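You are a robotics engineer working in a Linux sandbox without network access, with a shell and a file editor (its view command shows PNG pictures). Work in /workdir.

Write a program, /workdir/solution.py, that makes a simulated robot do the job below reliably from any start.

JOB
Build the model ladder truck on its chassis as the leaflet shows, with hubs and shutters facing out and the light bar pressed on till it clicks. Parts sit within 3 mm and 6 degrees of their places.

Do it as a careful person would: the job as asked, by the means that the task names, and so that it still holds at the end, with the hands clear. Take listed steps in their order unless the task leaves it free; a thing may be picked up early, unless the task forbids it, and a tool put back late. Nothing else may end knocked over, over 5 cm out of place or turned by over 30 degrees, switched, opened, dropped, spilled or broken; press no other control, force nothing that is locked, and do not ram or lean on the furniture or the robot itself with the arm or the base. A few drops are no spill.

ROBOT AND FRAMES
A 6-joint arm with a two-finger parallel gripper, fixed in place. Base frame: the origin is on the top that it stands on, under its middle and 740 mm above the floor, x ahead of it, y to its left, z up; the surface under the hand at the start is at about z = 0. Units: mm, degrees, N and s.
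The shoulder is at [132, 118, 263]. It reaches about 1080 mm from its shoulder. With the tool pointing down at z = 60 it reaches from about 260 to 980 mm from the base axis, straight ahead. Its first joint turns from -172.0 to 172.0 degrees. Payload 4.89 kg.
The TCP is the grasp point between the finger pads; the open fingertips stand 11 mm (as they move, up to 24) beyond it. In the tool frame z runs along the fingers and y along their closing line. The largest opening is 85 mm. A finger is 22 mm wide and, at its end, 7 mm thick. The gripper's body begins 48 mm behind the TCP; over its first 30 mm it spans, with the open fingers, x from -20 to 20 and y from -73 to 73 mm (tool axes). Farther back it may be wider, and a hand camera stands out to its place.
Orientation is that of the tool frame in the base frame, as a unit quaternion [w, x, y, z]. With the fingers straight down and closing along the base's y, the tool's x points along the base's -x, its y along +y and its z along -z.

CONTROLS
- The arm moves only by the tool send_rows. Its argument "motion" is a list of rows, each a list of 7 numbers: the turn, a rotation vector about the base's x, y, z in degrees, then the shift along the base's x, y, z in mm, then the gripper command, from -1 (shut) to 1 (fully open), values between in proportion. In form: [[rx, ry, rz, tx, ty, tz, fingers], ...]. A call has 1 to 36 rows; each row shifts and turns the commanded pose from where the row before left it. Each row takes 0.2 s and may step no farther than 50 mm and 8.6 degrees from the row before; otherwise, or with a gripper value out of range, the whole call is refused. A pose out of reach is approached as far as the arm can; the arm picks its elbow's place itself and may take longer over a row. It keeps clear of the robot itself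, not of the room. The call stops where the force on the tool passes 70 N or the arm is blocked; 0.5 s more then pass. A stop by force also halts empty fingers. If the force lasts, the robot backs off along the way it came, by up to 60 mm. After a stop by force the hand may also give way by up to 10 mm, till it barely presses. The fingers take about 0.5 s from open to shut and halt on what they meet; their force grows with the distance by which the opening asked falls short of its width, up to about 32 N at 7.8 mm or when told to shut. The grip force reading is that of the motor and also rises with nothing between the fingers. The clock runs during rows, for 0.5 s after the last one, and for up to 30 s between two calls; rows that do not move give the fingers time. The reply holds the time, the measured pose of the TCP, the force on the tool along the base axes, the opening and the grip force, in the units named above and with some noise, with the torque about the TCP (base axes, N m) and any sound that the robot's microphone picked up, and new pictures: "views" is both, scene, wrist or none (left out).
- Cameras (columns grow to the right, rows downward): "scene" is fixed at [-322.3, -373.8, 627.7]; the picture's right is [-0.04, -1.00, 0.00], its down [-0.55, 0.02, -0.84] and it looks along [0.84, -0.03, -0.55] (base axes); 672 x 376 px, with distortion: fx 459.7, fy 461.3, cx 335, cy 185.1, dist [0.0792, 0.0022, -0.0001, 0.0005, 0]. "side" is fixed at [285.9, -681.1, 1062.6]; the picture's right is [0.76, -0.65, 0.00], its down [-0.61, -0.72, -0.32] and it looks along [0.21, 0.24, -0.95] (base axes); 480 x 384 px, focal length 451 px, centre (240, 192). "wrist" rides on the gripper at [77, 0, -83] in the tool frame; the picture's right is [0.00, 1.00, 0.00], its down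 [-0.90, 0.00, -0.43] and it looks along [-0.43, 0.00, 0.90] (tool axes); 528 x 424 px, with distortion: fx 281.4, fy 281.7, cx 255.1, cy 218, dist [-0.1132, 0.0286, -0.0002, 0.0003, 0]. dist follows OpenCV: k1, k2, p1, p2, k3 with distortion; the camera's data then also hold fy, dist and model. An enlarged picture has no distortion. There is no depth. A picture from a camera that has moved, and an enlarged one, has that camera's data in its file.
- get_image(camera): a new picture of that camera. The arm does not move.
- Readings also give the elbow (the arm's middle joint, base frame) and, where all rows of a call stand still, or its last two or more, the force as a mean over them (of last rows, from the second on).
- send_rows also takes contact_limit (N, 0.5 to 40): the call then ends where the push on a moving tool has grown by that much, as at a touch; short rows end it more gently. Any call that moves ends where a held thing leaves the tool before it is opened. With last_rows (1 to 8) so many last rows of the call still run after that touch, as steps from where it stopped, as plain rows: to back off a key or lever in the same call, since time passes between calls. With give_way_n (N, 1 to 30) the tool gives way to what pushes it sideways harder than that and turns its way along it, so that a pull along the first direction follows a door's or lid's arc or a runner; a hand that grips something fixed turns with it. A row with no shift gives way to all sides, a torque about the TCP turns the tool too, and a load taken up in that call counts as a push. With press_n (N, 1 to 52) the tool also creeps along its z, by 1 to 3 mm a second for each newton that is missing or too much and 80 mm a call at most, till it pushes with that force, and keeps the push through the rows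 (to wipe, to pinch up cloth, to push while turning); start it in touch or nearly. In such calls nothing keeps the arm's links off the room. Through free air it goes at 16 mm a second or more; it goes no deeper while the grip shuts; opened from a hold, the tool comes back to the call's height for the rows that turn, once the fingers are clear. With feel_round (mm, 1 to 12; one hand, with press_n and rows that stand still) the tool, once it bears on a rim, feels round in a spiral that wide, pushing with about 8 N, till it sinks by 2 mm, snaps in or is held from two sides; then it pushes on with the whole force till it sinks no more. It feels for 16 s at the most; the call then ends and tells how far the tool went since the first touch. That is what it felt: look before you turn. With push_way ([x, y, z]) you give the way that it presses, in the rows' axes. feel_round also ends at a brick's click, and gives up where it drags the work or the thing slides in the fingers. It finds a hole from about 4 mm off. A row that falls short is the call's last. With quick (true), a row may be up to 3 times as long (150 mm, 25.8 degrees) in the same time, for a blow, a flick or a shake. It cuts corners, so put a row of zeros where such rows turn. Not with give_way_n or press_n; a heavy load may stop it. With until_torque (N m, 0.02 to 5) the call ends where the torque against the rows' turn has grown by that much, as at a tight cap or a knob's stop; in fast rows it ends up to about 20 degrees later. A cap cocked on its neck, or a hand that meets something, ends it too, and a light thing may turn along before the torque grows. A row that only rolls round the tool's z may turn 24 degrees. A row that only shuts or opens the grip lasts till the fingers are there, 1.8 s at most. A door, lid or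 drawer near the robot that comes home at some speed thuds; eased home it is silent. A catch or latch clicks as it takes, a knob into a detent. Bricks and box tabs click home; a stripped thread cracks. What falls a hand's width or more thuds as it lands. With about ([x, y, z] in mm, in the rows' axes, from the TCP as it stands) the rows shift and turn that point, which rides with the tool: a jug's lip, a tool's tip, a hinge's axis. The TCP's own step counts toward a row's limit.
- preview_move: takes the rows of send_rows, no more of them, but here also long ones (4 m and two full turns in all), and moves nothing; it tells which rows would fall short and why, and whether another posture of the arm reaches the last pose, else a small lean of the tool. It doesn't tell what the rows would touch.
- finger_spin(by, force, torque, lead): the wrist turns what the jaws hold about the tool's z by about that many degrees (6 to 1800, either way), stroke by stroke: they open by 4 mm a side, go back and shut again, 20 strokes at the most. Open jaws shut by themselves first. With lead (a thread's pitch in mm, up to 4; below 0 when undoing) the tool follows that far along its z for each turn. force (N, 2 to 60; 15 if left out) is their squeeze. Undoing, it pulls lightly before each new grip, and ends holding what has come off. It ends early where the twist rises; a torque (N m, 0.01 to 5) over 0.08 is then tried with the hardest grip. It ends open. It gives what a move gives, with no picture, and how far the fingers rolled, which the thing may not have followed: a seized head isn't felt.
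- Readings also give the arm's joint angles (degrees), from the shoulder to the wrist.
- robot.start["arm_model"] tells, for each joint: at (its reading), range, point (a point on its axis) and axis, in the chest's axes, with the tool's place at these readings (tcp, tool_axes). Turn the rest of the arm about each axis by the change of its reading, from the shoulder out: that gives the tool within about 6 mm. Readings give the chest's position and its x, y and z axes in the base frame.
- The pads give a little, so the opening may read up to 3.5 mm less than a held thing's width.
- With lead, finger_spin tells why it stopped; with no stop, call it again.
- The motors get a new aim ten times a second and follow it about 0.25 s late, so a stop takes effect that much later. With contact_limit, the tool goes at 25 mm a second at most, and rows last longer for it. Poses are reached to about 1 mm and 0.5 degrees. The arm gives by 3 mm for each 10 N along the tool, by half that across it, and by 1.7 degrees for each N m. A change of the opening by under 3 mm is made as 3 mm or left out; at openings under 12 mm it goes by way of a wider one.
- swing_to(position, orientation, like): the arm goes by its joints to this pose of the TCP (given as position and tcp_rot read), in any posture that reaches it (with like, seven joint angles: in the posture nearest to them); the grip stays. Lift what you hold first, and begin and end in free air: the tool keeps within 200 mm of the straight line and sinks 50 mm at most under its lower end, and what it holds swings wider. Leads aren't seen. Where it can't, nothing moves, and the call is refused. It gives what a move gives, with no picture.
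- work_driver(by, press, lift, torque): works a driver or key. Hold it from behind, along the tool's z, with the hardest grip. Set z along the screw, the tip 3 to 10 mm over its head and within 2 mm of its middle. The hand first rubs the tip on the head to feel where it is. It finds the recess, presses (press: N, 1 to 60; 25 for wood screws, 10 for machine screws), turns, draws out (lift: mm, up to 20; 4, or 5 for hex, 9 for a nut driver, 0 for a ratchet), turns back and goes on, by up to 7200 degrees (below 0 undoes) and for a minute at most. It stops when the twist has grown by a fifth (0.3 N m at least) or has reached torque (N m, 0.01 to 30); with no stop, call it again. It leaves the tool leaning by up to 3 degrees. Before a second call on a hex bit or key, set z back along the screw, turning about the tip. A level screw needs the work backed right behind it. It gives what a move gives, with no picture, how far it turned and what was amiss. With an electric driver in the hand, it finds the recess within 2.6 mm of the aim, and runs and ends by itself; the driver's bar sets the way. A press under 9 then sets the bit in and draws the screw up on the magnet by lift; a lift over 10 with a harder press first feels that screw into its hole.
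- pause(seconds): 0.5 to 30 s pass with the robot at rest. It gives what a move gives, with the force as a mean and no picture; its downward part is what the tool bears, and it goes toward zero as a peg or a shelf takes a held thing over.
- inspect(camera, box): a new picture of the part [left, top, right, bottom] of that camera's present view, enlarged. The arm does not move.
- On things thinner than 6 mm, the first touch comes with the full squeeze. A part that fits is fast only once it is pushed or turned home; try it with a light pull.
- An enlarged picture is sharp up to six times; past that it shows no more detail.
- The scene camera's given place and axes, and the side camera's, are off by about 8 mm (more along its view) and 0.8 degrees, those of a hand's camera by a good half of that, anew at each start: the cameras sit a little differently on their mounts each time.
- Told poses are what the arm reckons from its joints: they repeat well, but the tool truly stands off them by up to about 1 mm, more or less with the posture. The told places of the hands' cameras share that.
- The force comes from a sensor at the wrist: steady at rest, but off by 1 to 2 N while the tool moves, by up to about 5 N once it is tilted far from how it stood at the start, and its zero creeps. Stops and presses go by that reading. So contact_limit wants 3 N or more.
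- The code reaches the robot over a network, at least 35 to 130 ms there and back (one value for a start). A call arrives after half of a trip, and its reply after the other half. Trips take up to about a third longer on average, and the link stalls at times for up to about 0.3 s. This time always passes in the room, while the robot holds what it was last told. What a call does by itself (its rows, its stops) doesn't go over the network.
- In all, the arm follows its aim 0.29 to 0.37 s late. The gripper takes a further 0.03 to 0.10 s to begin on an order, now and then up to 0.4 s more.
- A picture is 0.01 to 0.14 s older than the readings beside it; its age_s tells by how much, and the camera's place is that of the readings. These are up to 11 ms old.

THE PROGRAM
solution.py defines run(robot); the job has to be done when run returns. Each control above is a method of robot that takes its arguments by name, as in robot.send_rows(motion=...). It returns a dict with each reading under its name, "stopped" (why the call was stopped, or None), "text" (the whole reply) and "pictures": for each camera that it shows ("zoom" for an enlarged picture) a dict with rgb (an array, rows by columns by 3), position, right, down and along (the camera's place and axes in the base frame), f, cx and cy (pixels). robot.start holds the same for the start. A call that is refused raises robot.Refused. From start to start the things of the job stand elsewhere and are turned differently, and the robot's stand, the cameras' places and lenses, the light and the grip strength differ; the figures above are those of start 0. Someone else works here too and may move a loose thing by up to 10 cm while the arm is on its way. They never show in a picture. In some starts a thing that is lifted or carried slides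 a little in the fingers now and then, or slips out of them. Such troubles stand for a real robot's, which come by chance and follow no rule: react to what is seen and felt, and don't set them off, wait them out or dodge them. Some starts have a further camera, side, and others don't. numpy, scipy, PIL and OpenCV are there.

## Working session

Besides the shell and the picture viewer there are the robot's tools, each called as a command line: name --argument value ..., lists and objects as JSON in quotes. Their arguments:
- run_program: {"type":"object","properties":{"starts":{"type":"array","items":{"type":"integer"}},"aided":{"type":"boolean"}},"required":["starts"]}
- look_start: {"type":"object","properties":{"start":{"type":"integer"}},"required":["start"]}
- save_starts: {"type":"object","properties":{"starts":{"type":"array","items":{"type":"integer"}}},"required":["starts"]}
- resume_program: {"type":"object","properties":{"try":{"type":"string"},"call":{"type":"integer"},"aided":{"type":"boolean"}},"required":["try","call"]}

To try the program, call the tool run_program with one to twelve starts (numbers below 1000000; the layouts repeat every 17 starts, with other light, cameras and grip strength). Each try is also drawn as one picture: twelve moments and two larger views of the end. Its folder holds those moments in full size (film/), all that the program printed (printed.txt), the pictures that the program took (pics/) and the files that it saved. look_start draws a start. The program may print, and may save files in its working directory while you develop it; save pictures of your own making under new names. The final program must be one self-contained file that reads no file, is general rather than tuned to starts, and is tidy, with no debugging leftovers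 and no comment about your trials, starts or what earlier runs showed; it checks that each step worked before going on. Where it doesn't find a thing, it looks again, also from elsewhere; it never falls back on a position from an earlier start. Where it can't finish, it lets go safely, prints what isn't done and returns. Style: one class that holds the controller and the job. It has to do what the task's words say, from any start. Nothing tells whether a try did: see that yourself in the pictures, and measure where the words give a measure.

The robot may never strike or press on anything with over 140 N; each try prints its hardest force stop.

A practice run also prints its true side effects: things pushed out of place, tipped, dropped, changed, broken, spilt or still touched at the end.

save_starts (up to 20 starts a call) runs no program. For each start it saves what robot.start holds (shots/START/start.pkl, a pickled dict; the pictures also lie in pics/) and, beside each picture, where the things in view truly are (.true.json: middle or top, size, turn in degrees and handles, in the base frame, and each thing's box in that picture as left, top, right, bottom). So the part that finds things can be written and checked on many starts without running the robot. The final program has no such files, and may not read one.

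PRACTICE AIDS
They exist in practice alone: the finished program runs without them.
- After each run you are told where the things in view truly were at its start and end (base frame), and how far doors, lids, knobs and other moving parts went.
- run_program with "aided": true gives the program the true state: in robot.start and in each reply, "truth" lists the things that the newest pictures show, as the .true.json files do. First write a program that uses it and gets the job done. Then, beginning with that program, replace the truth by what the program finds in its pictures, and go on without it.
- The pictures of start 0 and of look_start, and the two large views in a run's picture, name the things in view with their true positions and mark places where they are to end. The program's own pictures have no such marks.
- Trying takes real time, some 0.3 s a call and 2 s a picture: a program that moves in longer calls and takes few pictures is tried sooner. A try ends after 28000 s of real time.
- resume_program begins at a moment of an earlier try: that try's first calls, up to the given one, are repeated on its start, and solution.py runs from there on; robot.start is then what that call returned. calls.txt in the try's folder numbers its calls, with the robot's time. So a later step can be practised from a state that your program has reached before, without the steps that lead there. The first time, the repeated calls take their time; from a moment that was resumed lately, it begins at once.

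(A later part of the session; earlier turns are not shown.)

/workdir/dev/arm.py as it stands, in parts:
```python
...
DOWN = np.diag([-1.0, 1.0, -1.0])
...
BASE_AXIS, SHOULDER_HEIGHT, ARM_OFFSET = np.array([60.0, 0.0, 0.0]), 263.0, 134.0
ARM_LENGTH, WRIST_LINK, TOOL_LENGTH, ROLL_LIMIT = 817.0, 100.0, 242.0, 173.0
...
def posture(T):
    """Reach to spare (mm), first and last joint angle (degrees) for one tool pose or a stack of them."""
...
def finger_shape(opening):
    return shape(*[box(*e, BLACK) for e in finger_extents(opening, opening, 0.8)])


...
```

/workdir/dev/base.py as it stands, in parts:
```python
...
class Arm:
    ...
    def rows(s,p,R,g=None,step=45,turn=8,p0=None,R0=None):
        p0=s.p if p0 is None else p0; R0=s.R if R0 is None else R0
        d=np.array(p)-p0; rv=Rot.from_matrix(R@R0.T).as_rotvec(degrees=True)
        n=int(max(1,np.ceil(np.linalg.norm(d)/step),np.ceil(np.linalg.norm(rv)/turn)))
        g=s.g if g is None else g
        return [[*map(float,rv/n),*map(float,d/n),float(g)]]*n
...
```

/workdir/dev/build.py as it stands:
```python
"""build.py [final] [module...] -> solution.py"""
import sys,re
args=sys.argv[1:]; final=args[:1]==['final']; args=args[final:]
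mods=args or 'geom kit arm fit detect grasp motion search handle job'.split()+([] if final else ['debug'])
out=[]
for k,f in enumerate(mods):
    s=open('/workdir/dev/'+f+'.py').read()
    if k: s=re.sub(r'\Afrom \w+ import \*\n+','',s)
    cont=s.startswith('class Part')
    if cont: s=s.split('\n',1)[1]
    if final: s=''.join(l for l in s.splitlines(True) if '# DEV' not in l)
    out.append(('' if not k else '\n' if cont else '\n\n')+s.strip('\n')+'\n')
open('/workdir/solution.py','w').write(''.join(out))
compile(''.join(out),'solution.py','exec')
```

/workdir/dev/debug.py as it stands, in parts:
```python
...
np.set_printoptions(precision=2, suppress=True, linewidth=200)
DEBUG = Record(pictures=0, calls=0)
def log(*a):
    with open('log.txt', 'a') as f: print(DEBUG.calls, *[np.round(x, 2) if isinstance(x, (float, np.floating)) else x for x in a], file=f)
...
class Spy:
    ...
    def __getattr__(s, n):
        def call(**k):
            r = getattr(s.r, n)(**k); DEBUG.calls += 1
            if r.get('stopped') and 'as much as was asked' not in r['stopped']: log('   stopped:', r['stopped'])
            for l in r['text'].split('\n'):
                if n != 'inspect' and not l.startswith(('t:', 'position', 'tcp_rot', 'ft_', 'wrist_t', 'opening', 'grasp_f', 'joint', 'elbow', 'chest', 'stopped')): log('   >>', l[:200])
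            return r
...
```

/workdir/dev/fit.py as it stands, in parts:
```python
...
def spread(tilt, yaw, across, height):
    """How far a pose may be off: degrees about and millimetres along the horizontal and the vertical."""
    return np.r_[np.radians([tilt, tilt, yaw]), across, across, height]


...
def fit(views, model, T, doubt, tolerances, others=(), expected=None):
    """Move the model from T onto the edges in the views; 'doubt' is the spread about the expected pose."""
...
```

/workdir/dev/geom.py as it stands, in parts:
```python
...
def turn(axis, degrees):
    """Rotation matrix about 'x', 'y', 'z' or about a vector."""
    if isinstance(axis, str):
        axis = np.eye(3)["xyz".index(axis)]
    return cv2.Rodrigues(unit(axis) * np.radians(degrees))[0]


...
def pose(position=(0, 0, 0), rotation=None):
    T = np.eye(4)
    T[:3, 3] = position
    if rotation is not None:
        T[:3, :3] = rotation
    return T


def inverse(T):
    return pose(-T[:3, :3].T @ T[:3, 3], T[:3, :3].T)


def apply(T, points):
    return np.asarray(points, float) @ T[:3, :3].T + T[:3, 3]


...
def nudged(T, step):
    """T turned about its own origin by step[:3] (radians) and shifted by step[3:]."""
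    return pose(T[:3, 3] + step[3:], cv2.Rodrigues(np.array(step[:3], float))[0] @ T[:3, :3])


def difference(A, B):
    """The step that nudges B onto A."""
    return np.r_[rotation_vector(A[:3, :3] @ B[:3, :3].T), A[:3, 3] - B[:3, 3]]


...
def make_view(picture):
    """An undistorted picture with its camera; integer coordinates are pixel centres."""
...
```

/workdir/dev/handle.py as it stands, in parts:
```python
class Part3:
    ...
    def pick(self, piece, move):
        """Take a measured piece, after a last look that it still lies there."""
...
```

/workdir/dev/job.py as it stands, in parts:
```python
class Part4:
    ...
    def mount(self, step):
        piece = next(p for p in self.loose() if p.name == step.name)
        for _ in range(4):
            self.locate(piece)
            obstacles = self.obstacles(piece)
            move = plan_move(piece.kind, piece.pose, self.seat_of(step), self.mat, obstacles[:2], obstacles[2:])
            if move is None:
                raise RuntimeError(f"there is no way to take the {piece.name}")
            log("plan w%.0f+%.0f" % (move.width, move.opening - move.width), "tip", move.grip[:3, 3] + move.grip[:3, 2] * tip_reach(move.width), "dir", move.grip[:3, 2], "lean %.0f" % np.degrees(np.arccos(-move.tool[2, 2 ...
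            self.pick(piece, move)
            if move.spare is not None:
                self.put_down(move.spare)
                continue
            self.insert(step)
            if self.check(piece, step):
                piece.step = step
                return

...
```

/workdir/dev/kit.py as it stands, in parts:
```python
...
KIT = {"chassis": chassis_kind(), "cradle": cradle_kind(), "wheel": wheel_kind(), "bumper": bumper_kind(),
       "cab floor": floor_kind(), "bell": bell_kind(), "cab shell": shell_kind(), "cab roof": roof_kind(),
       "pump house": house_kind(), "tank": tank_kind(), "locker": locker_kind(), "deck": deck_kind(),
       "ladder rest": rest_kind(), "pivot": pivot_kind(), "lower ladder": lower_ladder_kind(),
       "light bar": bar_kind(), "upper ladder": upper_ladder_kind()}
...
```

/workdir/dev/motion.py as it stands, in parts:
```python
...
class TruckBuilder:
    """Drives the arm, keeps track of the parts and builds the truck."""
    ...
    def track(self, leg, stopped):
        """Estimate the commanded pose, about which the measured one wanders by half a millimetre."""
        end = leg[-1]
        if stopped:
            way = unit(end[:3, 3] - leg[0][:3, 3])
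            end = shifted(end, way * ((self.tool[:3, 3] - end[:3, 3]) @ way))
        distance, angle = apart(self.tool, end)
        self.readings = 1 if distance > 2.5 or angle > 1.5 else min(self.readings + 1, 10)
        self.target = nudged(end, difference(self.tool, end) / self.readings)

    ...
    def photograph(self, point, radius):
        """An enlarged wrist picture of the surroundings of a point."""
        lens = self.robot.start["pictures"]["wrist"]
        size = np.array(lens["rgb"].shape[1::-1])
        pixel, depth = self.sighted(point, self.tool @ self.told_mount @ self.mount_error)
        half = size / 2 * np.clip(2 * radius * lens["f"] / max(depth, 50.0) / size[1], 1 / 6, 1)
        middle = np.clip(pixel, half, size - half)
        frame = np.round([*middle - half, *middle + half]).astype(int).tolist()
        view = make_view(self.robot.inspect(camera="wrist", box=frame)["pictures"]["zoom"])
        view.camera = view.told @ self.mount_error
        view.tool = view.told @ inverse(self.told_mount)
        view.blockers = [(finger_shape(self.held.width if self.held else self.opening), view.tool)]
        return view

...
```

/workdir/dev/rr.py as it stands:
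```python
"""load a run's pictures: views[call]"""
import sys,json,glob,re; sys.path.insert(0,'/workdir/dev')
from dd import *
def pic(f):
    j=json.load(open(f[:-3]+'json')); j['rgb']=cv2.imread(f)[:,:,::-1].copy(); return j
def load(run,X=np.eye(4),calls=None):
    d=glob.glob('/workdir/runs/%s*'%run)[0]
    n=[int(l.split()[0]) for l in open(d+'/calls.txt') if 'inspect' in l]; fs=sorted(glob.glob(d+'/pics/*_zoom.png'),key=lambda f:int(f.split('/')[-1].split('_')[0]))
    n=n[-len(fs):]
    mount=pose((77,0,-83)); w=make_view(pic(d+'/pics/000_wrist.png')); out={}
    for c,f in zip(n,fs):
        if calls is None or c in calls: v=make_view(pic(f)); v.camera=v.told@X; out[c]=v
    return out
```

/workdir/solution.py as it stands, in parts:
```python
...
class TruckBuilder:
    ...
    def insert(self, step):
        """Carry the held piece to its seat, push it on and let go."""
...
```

View /workdir/pics/m.png

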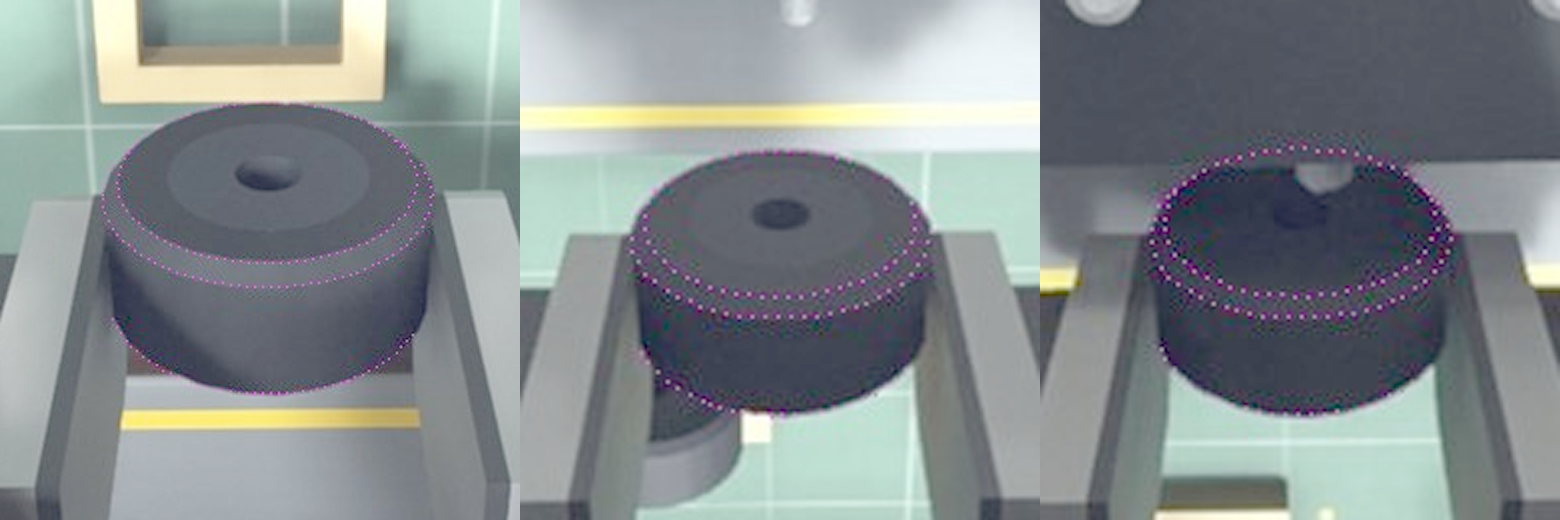

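```bash
cd /workdir && cat > dev/t.py <<'E'
from rr import *
X=nudged(np.eye(4),np.r_[np.radians([-0.11,-0.16,0.44]),-0.16,0.43,6.54]); C=pose((589.25,-357.15,8.66),turn('z',-45))
V=load('013',X); M=KIT['chassis'].model
w=make_view(pic('/workdir/runs/013_start1/pics/000_wrist.png')); mount=inverse(pose(w.told[:3,3]-[-77,0,83],DOWN))@w.told
print(mount)
for c in (76,79,85,101,104,110,128,131,137,153,156,162):
    v=V[c]; tool=v.told@inverse(mount); v.blockers=[(finger_shape(28),tool)]
    T=fit([v],M,C,spread(.05,1,3,.5),(1.5,1,.6,.4,.3)).pose
    L=inverse(T)@tool
    print(c,'tcp',L[:3,3],'x',L[:3,0],'z',L[:3,2], 'wheel at',apply(L,(0,0.7,27)))
E
cd dev && python t.py; grep -E "hold|plan|gate|shut" ../runs/013_start1/log.txt | cut -c1-110
```

```text
[[  0.    -0.9   -0.43  77.  ]
 [  1.     0.     0.     0.  ]
 [ -0.    -0.43   0.9  -83.  ]
 [  0.     0.     0.     1.  ]]
76 tcp [-74.65 -42.77  91.  ] x [-0.  1. -0.] z [ 0.01 -0.   -1.  ] wheel at [-73.79 -42.82  64.  ]
79 tcp [-74.57 -42.83  51.15] x [-0.  1. -0.] z [ 0.01 -0.   -1.  ] wheel at [-73.73 -42.88  24.16]
85 tcp [-74.54 -41.23 102.67] x [-0.  1. -0.] z [ 0.01 -0.   -1.  ] wheel at [-73.7  -41.26  75.67]
101 tcp [ 50.12 -40.99  91.08] x [-0.    1.   -0.01] z [ 0.01 -0.01 -1.  ] wheel at [ 51.01 -41.31  64.09]
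104 tcp [ 50.23 -41.23  49.92] x [-0.  1. -0.] z [ 0. -0. -1.] wheel at [ 51.06 -41.24  22.92]
110 tcp [ 49.83 -38.92 102.33] x [-0.    1.   -0.01] z [ 0.01 -0.01 -1.  ] wheel at [ 50.73 -39.25  75.33]
128 tcp [-74.37  43.3   91.79] x [0.   1.   0.01] z [-0.01  0.01 -1.  ] wheel at [-73.81  43.65  64.79]
131 tcp [-73.84  43.84  49.94] x [-0.01  1.    0.01] z [ 0.    0.01 -1.  ] wheel at [-73.09  44.06  22.94]
137 tcp [-73.52  39.24 101.91] x [0.   1.   0.01] z [ 0.    0.01 -1.  ] wheel at [-72.76  39.44  74.91]
153 tcp [51.46 43.22 91.99] x [-0.   -1.   -0.01] z [-0.    0.01 -1.  ] wheel at [50.68 43.56 64.99]
156 tcp [51.06 43.91 50.32] x [ 0. -1. -0.] z [-0.  0. -1.] wheel at [50.33 43.91 23.33]
162 tcp [ 50.74  39.59 102.5 ] x [ 0.01 -1.   -0.  ] z [ 0.  0. -1.] wheel at [50.06 39.7  75.5 ]
66 plan w28+14 tip [ 0. -6. 11.] dir [-0. -0. -1.] lean 0 cost 3.68 
71   shut 28.1 of 28.0 at [-0.28 -0.23 -0.78  0.47  0.05  0.08] [ 1.7 -2.8  2.1]
74   hold r0.69 s0.73 c0.95 n139 [ 1.27  0.63 -0.3 ] [0.24 0.29 0.06] +- [0.58 0.2  0.91] [0.48 0.91 0.46]
76   hold r0.60 s0.65 c0.91 n79 [-0.36  0.08  0.48] [0.03 0.12 0.  ] +- [0.72 0.24 1.14] [0.48 1.23 0.48]
79   hold r0.41 s0.57 c0.71 n81 [-0.04  0.04  0.09] [ 0.02 -0.09 -0.02] +- [0.88 0.23 1.11] [0.48 1.53 0.48]
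80   at gate [ 0.49 -0.45 -0.93  0.04  0.08  0.07] [ 0.1 -0.2  0.7]
91 plan w28+14 tip [ 0. -6. 11.] dir [-0. -0. -1.] lean 0 cost 3.58 
96   shut 27.7 of 28.0 at [ 1.09  0.82  0.01 -0.05  0.09  0.14] [0.2 0.2 1. ]
99   hold r0.60 s0.67 c0.89 n126 [-0.78  0.62  0.35] [0.24 0.73 0.1 ] +- [0.62 0.21 0.99] [0.48 1.03 0.47]
101   hold r0.63 s0.68 c0.92 n67 [-0.36  0.13  0.26] [ 0.05 -0.38  0.01] +- [0.8  0.25 1.22] [0.49 1.26 0.48]
104   hold r0.33 s0.46 c0.72 n68 [0.15 0.03 0.16] [ 0.01  0.54 -0.01] +- [1.14 0.27 1.25] [0.49 1.85 0.49]
105   at gate [ 0.21  0.05 -0.61 -0.14  0.07 -0.13] [ 0.  -0.7  0.2]
118 plan w28+14 tip [ 0. -6. 17.] dir [0. 0. 1.] lean 0 cost 3.76 
123   shut 28.1 of 28.0 at [ 0.39  0.08 -0.85  0.13 -0.32  0.14] [ 0.5 -1.5  1.6]
126   hold r0.59 s0.67 c0.89 n206 [-0.25  0.68  0.21] [-0.26 -0.36  0.06] +- [0.79 0.18 0.86] [0.48 0.96 0.46]
128   hold r0.58 s0.62 c0.95 n114 [-0.34  0.11  0.44] [ 0.04  0.18 -0.01] +- [0.87 0.22 1.11] [0.48 1.31 0.48]
131   hold r0.59 s0.63 c0.94 n114 [ 0.33  0.02 -0.48] [ 0.   -0.13 -0.02] +- [0.81 0.21 1.11] [0.48 1.23 0.48]
132   at gate [ 0.61  0.15 -0.37 -0.34 -0.01 -0.38] [-0.7 -0.9  0.5]
143 plan w28+14 tip [ 0. -6. 11.] dir [-0. -0. -1.] lean 0 cost 3.55 
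148   shut 28.1 of 28.0 at [ 0.01 -0.5  -1.   -0.41  0.05  0.05] [ 1.6 -2.5  1.4]
151   hold r0.64 s0.71 c0.90 n127 [0.02 0.64 0.03] [0.25 0.51 0.1 ] +- [0.61 0.2  0.97] [0.48 0.97 0.46]
153   hold r0.72 s0.73 c0.99 n72 [-0.01  0.12 -0.12] [ 0.05 -0.3   0.  ] +- [0.77 0.24 1.16] [0.48 1.19 0.48]
156   hold r0.65 s0.66 c0.97 n74 [ 0.26  0.08 -0.22] [ 0.03  0.22 -0.02] +- [0.77 0.24 1.19] [0.48 1.25 0.48]
157   at gate [-0.77  1.12 -1.13  0.18  0.27 -0.15] [-0.9 -1.4  0.3]
168 plan w58+14 tip [5.5 0.  1.5] dir [ 0.  0. -1.] lean 0 cost 2.79 
```

```bash
cd /workdir && python - <<'E'
import pickle,sys,numpy as np
sys.path.insert(0,'dev'); from dd import *
for s in (0,1,2,3,4,5):
    st=pickle.load(open(f'shots/{s}/start.pkl','rb')); w,x,y,z=st['tcp_rot']; T=pose(st['position'],Rotation.from_quat([x,y,z,w]).as_matrix())
    print(st['position'],st['tcp_rot'],(inverse(T)@make_view(st['pictures']['wrist']).told)[:3].ravel())
print(KIT['wheel'].model.middle, KIT['wheel'].alike[1])
E
grep -n "def tool_for" -A12 solution.py | head -30; grep -n "^STEPS" -A3 solution.py
```

```text
[569.2, -153.7, 303.6] [0.0, 0.0, 1.0, 0.0] [ -0.    -0.9   -0.43  77.4    1.    -0.     0.    -0.9   -0.    -0.43   0.9  -82.8 ]
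[399.3, -252.3, 317.4] [0.0, 0.0, 1.0, 0.0] [  0.    -0.9   -0.43  77.5    1.     0.     0.     0.7   -0.    -0.43   0.9  -83.1 ]
[530.3, -186.3, 276.1] [0.0, 0.0, 1.0, 0.0] [  0.    -0.9   -0.43  76.8    1.     0.    -0.     0.9    0.    -0.43   0.9  -83.  ]
[392.6, -362.1, 306.9] [0.0, -0.001, 1.0, 0.0] [ -0.    -0.9   -0.43  76.4    1.    -0.    -0.     0.95  -0.    -0.43   0.9  -83.3 ]
[144.9, -530.2, 321.4] [0.0, 0.0, 1.0, 0.0] [ -0.    -0.9   -0.43  77.7    1.    -0.     0.    -0.7   -0.    -0.43   0.9  -82.9 ]
[288.0, -325.3, 270.6] [0.0, 0.0, 1.0, 0.0] [  0.    -0.9   -0.43  78.     1.     0.    -0.    -0.7    0.    -0.43   0.9  -83.2 ]
[ 0.   -0.25 14.  ] [[ 0.97  0.    0.26 -3.62]
 [ 0.    1.    0.    0.  ]
 [-0.26  0.    0.97  0.48]
 [ 0.    0.    0.    1.  ]]
1511:    def tool_for(self, step):
1512-        """The tool pose that seats the held piece, of the turns that leave it alike the one that suits the hand best."""
1513-        piece, obstacles = self.held, self.obstacles()
1514-        holds = [piece.in_hand @ A for A in piece.kind.alike]
1515-        tools = np.array([self.seat_of(step) @ inverse(T) for T in holds])
1516-        cost, _ = hand_costs(raised(tools, piece.kind.let_go + 1.0), np.full(len(tools), piece.width), obstacles[:2], obstacles[2:], [3.5], -0.2)
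1517-        if not np.isfinite(cost.min()):
1518-            raise RuntimeError(f"the {piece.name} cannot be seated as it is held")
1519-        piece.in_hand = holds[cost.argmin()]
1520-        return tools[cost.argmin()]
1521-
1522-    def aim(self, step, views):
1523-        """Look at the held piece and the truck from here; returns the tool pose that seats the piece."""
500:STEPS = [Record(name=name, place=pose(at, turn("z", yaw)), host=host) for name, at, yaw, host in [
501-    ("wheel", (FRONT_AXLE, -24, 15), 0, None), ("wheel", (REAR_AXLE, -24, 15), 0, None),
502-    ("wheel", (FRONT_AXLE, 24, 15), 180, None), ("wheel", (REAR_AXLE, 24, 15), 180, None),
503-    ("bumper", (-112, 0, 30), 0, None), ("cab floor", (-72, 0, 44), 0, None),
```

```bash
cd /workdir && cat > solution.py <<'E'
import numpy as np
from scipy.spatial.transform import Rotation as R
def run(robot):
    np.set_printoptions(precision=2,suppress=True,linewidth=200)
    f=open('log.txt','w')
    def show(r,p):
        q=r['tcp_rot']; M=R.from_quat([*q[1:],q[0]]).as_matrix(); d=np.array(p['position'])-r['position']
        print(r['position'],'tool',M.T@d,'base',d-M@[77,0,-83],M.T@p['right'],file=f)
    show(robot.start,robot.start['pictures']['wrist'])
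    for row,n in [([0]*6,1),([0,0,0,0,-20,-10],5),([0,0,20,0,0,0],4),([0,0,-20,0,0,0],8),([0,0,0,30,0,0],8),([0,0,20,0,0,0],4),([0,-5,0,0,0,0],6),([0,0,0,0,40,10],10)]:
        r=robot.send_rows(motion=[row+[1]]*n,views='wrist'); show(r,r['pictures']['wrist'])
        show(r,robot.inspect(camera='wrist',box=[100,100,300,260])['pictures']['zoom'])
E
```

```text
(no output)
```

run_program --starts '[1]' --aided true

```text
start 1: the program ran to its end; ended at 15 s after 16 calls; force stops 0; side effects: none; picture: runs/014_start1/film.png
truly, at the start (base frame, mm): model truck chassis middle [590.0, -358.0, 34.0], turned -45.0 degrees; model wheel middle [450.0, -364.0, 23.0], turned -45.0 degrees; model wheel middle [494.0, -408.0, 23.0], turned -45.0 degrees; model wheel middle [538.0, -452.0, 23.0], turned -45.0 degrees; model wheel middle [582.0, -496.0, 23.0], turned -45.0 degrees; silver bumper middle [447.0, -215.0, 18.0], turned -23.0 degrees; cab floor middle [409.0, -93.0, 24.0], turned -95.0 degrees; red cab shell middle [271.0, -155.0, 28.0], turned -153.0 degrees; white cab roof middle [336.0, -231.0, 18.0], turned 115.0 degrees; silver pump house middle [409.0, -287.0, 30.0], turned -45.0 degrees; blue water tank middle [848.0, -508.0, 26.0], turned -9.0 degrees; red side locker middle [784.0, -586.0, 23.0], turned -33.0 degrees; red side locker middle [712.0, -508.0, 23.0], turned 41.0 degrees; silver top deck middle [667.0, -627.0, 17.0], turned -45.0 degrees; yellow ladder pivot middle [559.0, -623.0, 24.0], turned -4.0 degrees; black ladder rest middle [347.0, -321.0, 22.0], turned -42.0 degrees
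truly, at the end (base frame, mm): model truck chassis middle [590.0, -358.0, 34.0], turned -45.0 degrees; model wheel middle [450.0, -364.0, 23.0], turned -45.0 degrees; model wheel middle [494.0, -408.0, 23.0], turned -45.0 degrees; model wheel middle [538.0, -452.0, 23.0], turned -45.0 degrees; model wheel middle [582.0, -496.0, 23.0], turned -45.0 degrees; silver bumper middle [447.0, -215.0, 18.0], turned -23.0 degrees; cab floor middle [409.0, -93.0, 24.0], turned -95.0 degrees; red cab shell middle [271.0, -155.0, 28.0], turned -153.0 degrees; white cab roof middle [336.0, -231.0, 18.0], turned 115.0 degrees; silver pump house middle [409.0, -287.0, 30.0], turned -45.0 degrees; blue water tank middle [848.0, -508.0, 26.0], turned -9.0 degrees; red side locker middle [784.0, -586.0, 23.0], turned -33.0 degrees; red side locker middle [712.0, -508.0, 23.0], turned 41.0 degrees; silver top deck middle [667.0, -627.0, 17.0], turned -45.0 degrees; yellow ladder pivot middle [559.0, -623.0, 24.0], turned -4.0 degrees; black ladder rest middle [347.0, -321.0, 22.0], turned -42.0 degrees
```

```bash
cd /workdir && cat runs/014_start1/log.txt
```

```text
[399.3, -252.3, 317.4] tool [ 77.5   0.7 -83.1] base [-0.5  0.7  0.1] [ 0.  1. -0.]
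[399.2, -252.4, 317.4] tool [ 77.5   0.7 -83.1] base [-0.5  0.7  0.1] [ 0.  1. -0.]
[399.2, -252.4, 317.4] tool [ 77.5   0.7 -83.1] base [-0.5  0.7  0.1] [ 0.  1. -0.]
[399.1, -352.8, 267.6] tool [ 77.5    0.87 -83.  ] base [-0.5   0.87  0.  ] [0. 1. 0.]
[399.1, -352.8, 267.6] tool [ 77.5    0.87 -83.  ] base [-0.5   0.87  0.  ] [0. 1. 0.]
[399.2, -352.6, 267.6] tool [ 75.99   0.95 -83.  ] base [-0.76  1.16 -0.  ] [-0.  1.  0.]
[399.2, -352.6, 267.6] tool [ 76.07   0.84 -83.  ] base [-0.66  1.06 -0.  ] [0. 1. 0.]
[399.0, -352.5, 267.3] tool [ 77.76  -0.33 -82.82] base [-0.45  0.69 -0.18] [ 0.  1. -0.]
[399.0, -352.5, 267.3] tool [ 77.76  -0.33 -82.82] base [-0.45  0.69 -0.18] [ 0.  1. -0.]
[639.5, -352.0, 267.6] tool [ 77.72  -0.37 -82.78] base [-0.49  0.64 -0.22] [ 0.  1. -0.]
[639.5, -352.0, 267.6] tool [ 77.75  -0.57 -82.78] base [-0.69  0.64 -0.22] [ 0.  1. -0.]
[639.2, -352.0, 267.4] tool [ 77.33   0.6  -82.95] base [-0.33  0.6  -0.05] [-0.  1. -0.]
[639.2, -352.0, 267.4] tool [ 77.33   0.5  -82.95] base [-0.33  0.5  -0.05] [ 0.  1. -0.]
[638.9, -352.8, 267.8] tool [ 77.51   0.96 -83.13] base [-0.51  0.96 -0.15] [-0.  1. -0.]
[638.9, -352.8, 267.8] tool [ 77.51   0.96 -83.13] base [-0.51  0.96 -0.15] [-0.  1. -0.]
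[639.2, 47.9, 367.6] tool [ 77.21   0.26 -83.65] base [-0.51  0.26  0.45] [-0.  1. -0.]
[639.2, 47.9, 367.6] tool [ 77.21   0.16 -83.65] base [-0.51  0.16  0.45] [-0.  1. -0.]
```

```bash
cd /workdir
python - <<'E'
s=open('/workdir/dev/motion.py').read()
s=s.replace('''        view.camera = view.told @ self.mount_error
        view.tool = view.told @ inverse(self.told_mount)
''','''        view.tool = pose(self.tool[:3, 3], view.told[:3, :3] @ self.told_mount[:3, :3].T)
        view.told = view.tool @ self.told_mount
        view.camera = view.told @ self.mount_error
        DEBUG.tools[DEBUG.calls] = view.tool; pickle.dump((DEBUG.tools, self.told_mount, self.mount_error), open("tools.pkl", "wb"))  # DEV
''')
s=s.replace('''        self.readings = 1 if''','''        log("      track", len(leg) - 1, difference(self.tool, end)[3:], np.degrees(difference(self.tool, end)[:3]), self.readings)  # DEV
        self.readings = 1 if''')
open('/workdir/dev/motion.py','w').write(s)
s=open('/workdir/dev/debug.py').read()
s=s.replace("calls=0)","calls=0, tools={})").replace("'stopped'))","'stopped', 'mean force'))")
open('/workdir/dev/debug.py','w').write(s)
s=open('/workdir/dev/job.py').read()
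s=s.replace('''            self.pick(piece, move)
''','''            try:
                self.pick(piece, move)
            except RuntimeError as e:
                log("TROUBLE", e)
                if self.held: raise
                continue
''')
open('/workdir/dev/job.py','w').write(s)
E
python dev/build.py
```

```text
(no output)
```

run_program --starts '[1]' --aided true

```text
start 1: the program crashed; ended at 305 s after 193 calls; force stops 0; side effects: none; picture: runs/015_start1/film.png
truly, at the start (base frame, mm): model truck chassis middle [590.0, -358.0, 34.0], turned -45.0 degrees; model wheel middle [450.0, -364.0, 23.0], turned -45.0 degrees; model wheel middle [494.0, -408.0, 23.0], turned -45.0 degrees; model wheel middle [538.0, -452.0, 23.0], turned -45.0 degrees; model wheel middle [582.0, -496.0, 23.0], turned -45.0 degrees; silver bumper middle [447.0, -215.0, 18.0], turned -23.0 degrees; cab floor middle [409.0, -93.0, 24.0], turned -95.0 degrees; red cab shell middle [271.0, -155.0, 28.0], turned -153.0 degrees; white cab roof middle [336.0, -231.0, 18.0], turned 115.0 degrees; silver pump house middle [409.0, -287.0, 30.0], turned -45.0 degrees; blue water tank middle [848.0, -508.0, 26.0], turned -9.0 degrees; red side locker middle [784.0, -586.0, 23.0], turned -33.0 degrees; red side locker middle [712.0, -508.0, 23.0], turned 41.0 degrees; silver top deck middle [667.0, -627.0, 17.0], turned -45.0 degrees; yellow ladder pivot middle [559.0, -623.0, 24.0], turned -4.0 degrees; black ladder rest middle [347.0, -321.0, 22.0], turned -42.0 degrees
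truly, at the end (base frame, mm): model truck chassis middle [590.0, -357.0, 34.0], turned -45.0 degrees; model wheel middle [610.0, -411.0, 37.0], turned -45.0 degrees; model wheel middle [643.0, -378.0, 37.0], turned 135.0 degrees; model wheel middle [518.0, -333.0, 37.0], turned 136.0 degrees; model wheel middle [556.0, -290.0, 37.0], turned -45.0 degrees; silver bumper middle [511.0, -278.0, 48.0], turned -45.0 degrees; cab floor middle [409.0, -93.0, 24.0], turned -95.0 degrees; red cab shell middle [271.0, -155.0, 28.0], turned -153.0 degrees; white cab roof middle [336.0, -231.0, 18.0], turned 115.0 degrees; silver pump house middle [409.0, -287.0, 30.0], turned -45.0 degrees; blue water tank middle [848.0, -508.0, 26.0], turned -9.0 degrees; red side locker middle [784.0, -586.0, 23.0], turned -33.0 degrees; red side locker middle [712.0, -508.0, 23.0], turned 41.0 degrees; silver top deck middle [667.0, -627.0, 17.0], turned -45.0 degrees; yellow ladder pivot middle [559.0, -623.0, 24.0], turned -4.0 degrees; black ladder rest middle [347.0, -321.0, 22.0], turned -42.0 degrees
Traceback (most recent call last):
  File "solution.py", line 1608, in run
    TruckBuilder(robot).build()
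    ~~~~~~~~~~~~~~~~~~~~~~~~~^^
  File "solution.py", line 1604, in build
    self.mount(step)
    ~~~~~~~~~~^^^^^^
  File "solution.py", line 1581, in mount
    self.locate(piece)
    ~~~~~~~~~~~^^^^^^^
  File "solution.py", line 1404, in locate
    if piece.pose is not None and self.examine(piece):
                                  ~~~~~~~~~~~~^^^^^^^
  File "solution.py", line 1380, in examine
    self.go_look(point, across + yaw, slant, max(185.0, 2.6 * part.model.radius), views, others)
    ~~~~~~~~~~~~^^^^^^^^^^^^^^^^^^^^^^^^^^^^^^^^^^^^^^^^^^^^^^^^^^^^^^^^^^^^^^^^^^^^^^^^^^^^^^^^
  File "solution.py", line 1276, in go_look
    self.travel(poses[k])
    ~~~~~~~~~~~^^^^^^^^^^
  File "solution.py", line 1220, in travel
    self.arrive(self.follow(path[1:] + [goal]), goal)
    ~~~~~~~~~~~^^^^^^^^^^^^^^^^^^^^^^^^^^^^^^^^^^^^^^
  File "solution.py", line 1183, in arrive
    raise RuntimeError(f"the arm stopped {distance:.0f} mm short: {stopped or 'out of reach'}")
RuntimeError: the arm stopped 18 mm short: out of reach
```

```bash
cd /workdir/runs/015_start1 && grep -E "calib|check|touch|pushed|gate|TROUBLE|>>|stopped" log.txt | cut -c1-130; grep track log.txt | awk '$1>60 && $1<100 || $1>183' | cut -c1-80; tail -5 calls.txt
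```

```text
60 calibrated [-0.96  0.96  6.83 -0.11 -0.15  0.43] [ 589.96 -357.98    8.75] -45.0 0.78
80   at gate [ 0.19  0.78 -1.11  0.25  0.04 -0.13] [ 0.2 -0.4  0.5]
81   touch, short 9.25 [-0.1 -1.   0.5] [ 9.23  0.76 -1.05  0.15 -0.   -0.12]
87 check wheel r0.18 s0.23 c0.75 n243 [3.18 1.97 0.28 0.06 0.93 1.36]
105   at gate [-0.28  0.13  0.4  -0.08  0.01 -0.14] [-0.2  0.   1. ]
106   touch, short 0.49 [-1.6 -0.7  0.4] [-0.48  0.02  0.72  0.12 -0.16 -0.15]
112 check wheel r0.65 s0.70 c0.93 n195 [ 0.02  0.49 -0.42  0.85 -0.06 -0.17]
132   at gate [ 0.13 -0.81 -0.35 -0.19  0.07  0.18] [-1.  -0.3  0.5]
133   touch, short -0.87 [ 1.4  0.1 -0.3] [-0.87 -0.65  0.34 -0.34  0.14  0.18]
139 check wheel r0.65 s0.69 c0.93 n262 [ 0.13  0.34 -0.57  0.1   0.07  0.07]
157   at gate [-1.44  1.12 -0.13 -0.21  0.03 -0.2 ] [-0.7 -0.9  1. ]
158   touch, short -0.31 [-0.2  0.   0.6] [-0.32  0.58 -0.22 -0.21  0.03 -0.2 ]
164 check wheel r0.66 s0.71 c0.93 n272 [ 0.04  0.23 -0.53 -0.03  0.12 -0.12]
182   at gate [ 1.36 -0.09 -0.18 -0.07 -0.11 -0.2 ] [-0.5 -0.8  0.5]
183   touch, short -0.21 [ 0.2 -1.2  0.8] [ 0.17 -0.01  0.21 -0.07 -0.11 -0.2 ]
184   pushed, short -0.21 [-0.7 -1.3  0.8] [ 0.24  0.06  0.21 -0.07 -0.11 -0.2 ]
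190 check bumper r0.72 s0.78 c0.93 n248 [-0.37  0.45 -0.04  0.03  0.05  0.16]
193    >> out of reach, approached as far as the arm can: row 11 (row 11: the arm would meet the robot's body; short by 4.0 mm and
61       track 7 [0.02 0.01 0.03] [-0.01  0.18  0.13] 10
63       track 13 [ 0.81  0.37 -0.42] [-0.04 -0.01  0.26] 10
65       track 34 [1.81 2.39 0.38] [-0.27  0.19  0.12] 10
67       track 10 [-0.04 -0.23 -0.89] [ 0.28 -0.1   0.32] 1
69       track 1 [-0.36 -0.18 -0.91] [ 0.27 -0.1   0.17] 2
70       track 8 [-0.46 -0.28 -0.58] [ 0.29 -0.12 -0.34] 3
71       track 2 [-0.35 -0.21  0.06] [ 0.21 -0.09 -0.26] 4
72       track 3 [-0.48 -0.07  0.15] [ 0.17 -0.07 -0.21] 5
73       track 2 [ 0.1  -0.36  0.3 ] [ 0.14 -0.06 -0.17] 6
75       track 25 [-0.23  1.08  0.87] [ 0.13 -0.06  0.08] 7
77       track 1 [-0.01  1.01  0.59] [-0.    0.08  0.11] 8
78       track 11 [-0.51  0.31  0.89] [-0.    0.08  0.11] 9
80       track 1 [-0.69  0.41  1.11] [-0.21 -0.15  0.12] 10
81       track 15 [-0.5   0.52  0.93] [-0.1  -0.11  0.12] 10
82       track 2 [-0.55  0.37  0.84] [-0.2  -0.14  0.11] 10
83       track 4 [-0.6   0.33  0.85] [-0.18 -0.13  0.1 ] 10
84       track 3 [-0.44 -0.   -0.03] [-0.16 -0.11  0.09] 10
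86       track 12 [-1.05 -0.51  0.58] [-0.09 -0.05 -0.18] 10
88       track 9 [-0.84 -0.39  0.45] [-0.04  0.02  0.18] 10
90       track 13 [-0.71 -0.26 -0.5 ] [ 0.24 -0.19 -0.08] 10
92       track 25 [-0.79 -0.92 -0.88] [-0.05  0.11 -0.18] 10
94       track 1 [-0.17 -0.75 -1.09] [-0.06  0.11 -0.12] 10
95       track 8 [-0.07 -0.95  0.25] [-0.06  0.11 -0.12] 10
96       track 2 [-0.06 -0.86  0.12] [-0.05  0.1  -0.11] 10
97       track 3 [-0.36 -0.57 -0.49] [-0.04  0.09 -0.1 ] 10
98       track 2 [-0.42 -0.21 -0.27] [-0.04  0.08 -0.09] 10
184       track 8 [-0.09  0.18 -0.  ] [-0.03 -0.13  0.2 ] 10
185       track 2 [-0.38  1.17  0.2 ] [-0.03 -0.12  0.18] 10
186       track 3 [-0.34  1.15  0.38] [-0.03 -0.1   0.16] 10
187       track 3 [-0.61  0.63 -0.46] [-0.02 -0.09  0.15] 10
189       track 18 [0.01 0.32 0.58] [-0.18  0.1  -0.35] 10
191       track 8 [0.14 0.27 0.16] [-0.14 -0.16 -0.13] 10
193       track 15 [17.35 -2.63 -0.89] [ 1.68 16.11 19.11] 10
189 299.7 s send_rows
190 299.8 s inspect
191 302.2 s send_rows
192 302.3 s inspect
193 305.2 s send_rows
```

```bash
cd /workdir && cat > dev/x_inner.py <<'E'
from grasp import *
import re
def run(robot):
    b=TruckBuilder(robot); first=True
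    for head in (-15,-70):
      for z in (30,200):
        for lean,side in ((0,0),(25,0),(45,0),(-25,0),(-45,0),(0,35),(0,-35)):
          out=[]
          for yaw in (0,90,-90,150):
            R=turn('z',head)@turn('y',-lean)@turn('x',side)@turn('z',yaw)@DOWN
            P=[pose(turn('z',head)@[r,0,z]+BASE_AXIS,R) for r in range(620,100,-15)]
            leg=[b.tool,*P]; rows=[[*np.degrees(s[:3]).tolist(),*s[3:].tolist(),1] for s in (difference(B,A) for A,B in zip(leg,leg[1:]))]
            r=robot.preview_move(motion=rows); m=re.search(r'rows? (\d+)',r['text'])
            if first: log(r); log(robot.preview_move(motion=rows[:3])); first=False
            if not m: out.append('-'); continue
            T=P[int(m.group(1))-1]; w=T[:3,3]-TOOL_LENGTH*T[:3,2]-BASE_AXIS
            out.append('r%.0f w%.0f,%.0f sp%.0f %s'%(np.hypot(*(T[:3,3]-BASE_AXIS)[:2]),np.hypot(*w[:2]),w[2],posture(T)[0],'B' if 'body' in r['text'] else 'S' if 'itself' in r['text'] else '?'))
          log(head,z,lean,side,' | '.join(out))
E
python dev/build.py geom kit arm fit detect grasp motion debug x_inner
```

```text
(no output)
```

run_program --starts '[1]' --aided true

```text
start 1: the program ran to its end; ended at 5 s after 113 calls; force stops 0; side effects: none; picture: runs/016_start1/film.png
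truly, at the start (base frame, mm): model truck chassis middle [590.0, -358.0, 34.0], turned -45.0 degrees; model wheel middle [450.0, -364.0, 23.0], turned -45.0 degrees; model wheel middle [494.0, -408.0, 23.0], turned -45.0 degrees; model wheel middle [538.0, -452.0, 23.0], turned -45.0 degrees; model wheel middle [582.0, -496.0, 23.0], turned -45.0 degrees; silver bumper middle [447.0, -215.0, 18.0], turned -23.0 degrees; cab floor middle [409.0, -93.0, 24.0], turned -95.0 degrees; red cab shell middle [271.0, -155.0, 28.0], turned -153.0 degrees; white cab roof middle [336.0, -231.0, 18.0], turned 115.0 degrees; silver pump house middle [409.0, -287.0, 30.0], turned -45.0 degrees; blue water tank middle [848.0, -508.0, 26.0], turned -9.0 degrees; red side locker middle [784.0, -586.0, 23.0], turned -33.0 degrees; red side locker middle [712.0, -508.0, 23.0], turned 41.0 degrees; silver top deck middle [667.0, -627.0, 17.0], turned -45.0 degrees; yellow ladder pivot middle [559.0, -623.0, 24.0], turned -4.0 degrees; black ladder rest middle [347.0, -321.0, 22.0], turned -42.0 degrees
truly, at the end (base frame, mm): model truck chassis middle [590.0, -358.0, 34.0], turned -45.0 degrees; model wheel middle [450.0, -364.0, 23.0], turned -45.0 degrees; model wheel middle [494.0, -408.0, 23.0], turned -45.0 degrees; model wheel middle [538.0, -452.0, 23.0], turned -45.0 degrees; model wheel middle [582.0, -496.0, 23.0], turned -45.0 degrees; silver bumper middle [447.0, -215.0, 18.0], turned -23.0 degrees; cab floor middle [409.0, -93.0, 24.0], turned -95.0 degrees; red cab shell middle [271.0, -155.0, 28.0], turned -153.0 degrees; white cab roof middle [336.0, -231.0, 18.0], turned 115.0 degrees; silver pump house middle [409.0, -287.0, 30.0], turned -45.0 degrees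; blue water tank middle [848.0, -508.0, 26.0], turned -9.0 degrees; red side locker middle [784.0, -586.0, 23.0], turned -33.0 degrees; red side locker middle [712.0, -508.0, 23.0], turned 41.0 degrees; silver top deck middle [667.0, -627.0, 17.0], turned -45.0 degrees; yellow ladder pivot middle [559.0, -623.0, 24.0], turned -4.0 degrees; black ladder rest middle [347.0, -321.0, 22.0], turned -42.0 degrees
```

```bash
cd /workdir && cut -c1-900 runs/016_start1/log.txt | sed "s/'truth'.*//"
```

```text
0 {'stopped': None, 'text': "would fall short: row 24, 25, 26, 27, 28, 29, 30, 31, 32, 33, 34, 35 (row 24: the arm would meet the robot's body; short by 8.0 mm and 0.0 degrees; no clear posture reaches the last pose from here)", 'would fall short': "row 24, 25, 26, 27, 28, 29, 30, 31, 32, 33, 34, 35 (row 24: the arm would meet the robot's body; short by 8.0 mm and 0.0 degrees; no clear posture reaches the last pose from here)", 
0 {'stopped': None, 'text': 'every row is in reach', 'every row is in reach': '', 
0 -15 30 0 0 r275 w275,272 sp70 B | r275 w275,272 sp70 B | r275 w275,272 sp70 B | r290 w290,272 sp87 ?
0 -15 30 25 0 r365 w263,249 sp63 B | r365 w263,249 sp63 B | r365 w263,249 sp63 B | r365 w263,249 sp63 ?
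0 -15 30 45 0 r455 w284,201 sp105 B | r455 w284,201 sp105 B | r455 w284,201 sp105 B | r455 w284,201 sp105 B
0 -15 30 -25 0 r170 w272,249 sp74 B | r170 w272,249 sp74 B | r170 w272,249 sp74 B | r170 w272,249 sp74 ?
0 -15 30 -45 0 - | r125 w296,201 sp119 B | r125 w296,201 sp119 B | r110 w281,201 sp102 B
0 -15 30 0 35 r230 w269,228 sp78 B | r230 w269,228 sp78 B | r230 w269,228 sp78 B | r620 w635,228 sp292 ?
0 -15 30 0 -35 r230 w269,228 sp63 B | r230 w269,228 sp63 B | r230 w269,228 sp63 B | r230 w269,228 sp63 B
0 -15 200 0 0 r185 w185,442 sp-42 B | r185 w185,442 sp-42 B | r185 w185,442 sp-42 B | r290 w290,442 sp87 ?
0 -15 200 25 0 r320 w218,419 sp8 B | r320 w218,419 sp8 B | r320 w218,419 sp8 B | r365 w263,419 sp63 ?
0 -15 200 45 0 r425 w254,371 sp69 B | r425 w254,371 sp69 B | r425 w254,371 sp69 B | r425 w254,371 sp69 B
0 -15 200 -25 0 r140 w242,419 sp39 B | r125 w227,419 sp20 B | r125 w227,419 sp20 B | r170 w272,419 sp74 ?
0 -15 200 -45 0 r110 w281,371 sp102 B | r110 w281,371 sp102 B | r110 w281,371 sp102 B | -
0 -15 200 0 35 r200 w243,398 sp49 B | r215 w256,398 sp63 B | r215 w256,398 sp63 B | r620 w635,398 sp267 ?
0 -15 200 0 -35 r155 w208,398 sp-11 B | r155 w208,398 sp-11 B | r155 w208,398 sp-11 B | r155 w208,398 sp-11 B
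0 -70 30 0 0 r275 w275,272 sp70 B | r305 w305,272 sp104 B | r305 w305,272 sp104 B | r290 w290,272 sp87 ?
0 -70 30 25 0 r365 w263,249 sp63 B | r365 w263,249 sp63 B | r365 w263,249 sp63 B | r365 w263,249 sp63 ?
0 -70 30 45 0 r530 w359,201 sp190 B | r530 w359,201 sp190 B | r530 w359,201 sp190 B | r530 w359,201 sp190 B
0 -70 30 -25 0 r215 w317,249 sp125 B | r275 w377,249 sp191 B | r275 w377,249 sp191 B | r230 w332,249 sp142 B
0 -70 30 -45 0 r200 w371,201 sp203 B | r260 w431,201 sp267 B | r260 w431,201 sp267 B | r215 w386,201 sp219 B
0 -70 30 0 35 r380 w405,228 sp220 B | r380 w405,228 sp220 B | r380 w405,228 sp220 B | r620 w635,228 sp292 ?
0 -70 30 0 -35 r245 w282,228 sp78 B | r290 w322,228 sp122 B | r290 w322,228 sp122 B | r260 w295,228 sp93 B
0 -70 200 0 0 r185 w185,442 sp-42 B | r185 w185,442 sp-42 B | r185 w185,442 sp-42 B | r290 w290,442 sp87 ?
0 -70 200 25 0 r320 w218,419 sp8 B | r320 w218,419 sp8 B | r320 w218,419 sp8 B | r365 w263,419 sp63 ?
0 -70 200 45 0 r425 w254,371 sp69 B | r425 w254,371 sp69 B | r425 w254,371 sp69 B | r425 w254,371 sp69 B
0 -70 200 -25 0 r140 w242,419 sp39 B | r125 w227,419 sp20 B | r125 w227,419 sp20 B | r170 w272,419 sp74 ?
0 -70 200 -45 0 r110 w281,371 sp102 B | r110 w281,371 sp102 B | r110 w281,371 sp102 B | -
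0 -70 200 0 35 r380 w405,398 sp220 B | r380 w405,398 sp220 B | r380 w405,398 sp220 B | r620 w635,398 sp267 ?
0 -70 200 0 -35 r155 w208,398 sp-11 B | r155 w208,398 sp-11 B | r155 w208,398 sp-11 B | r155 w208,398 sp-11 B
```

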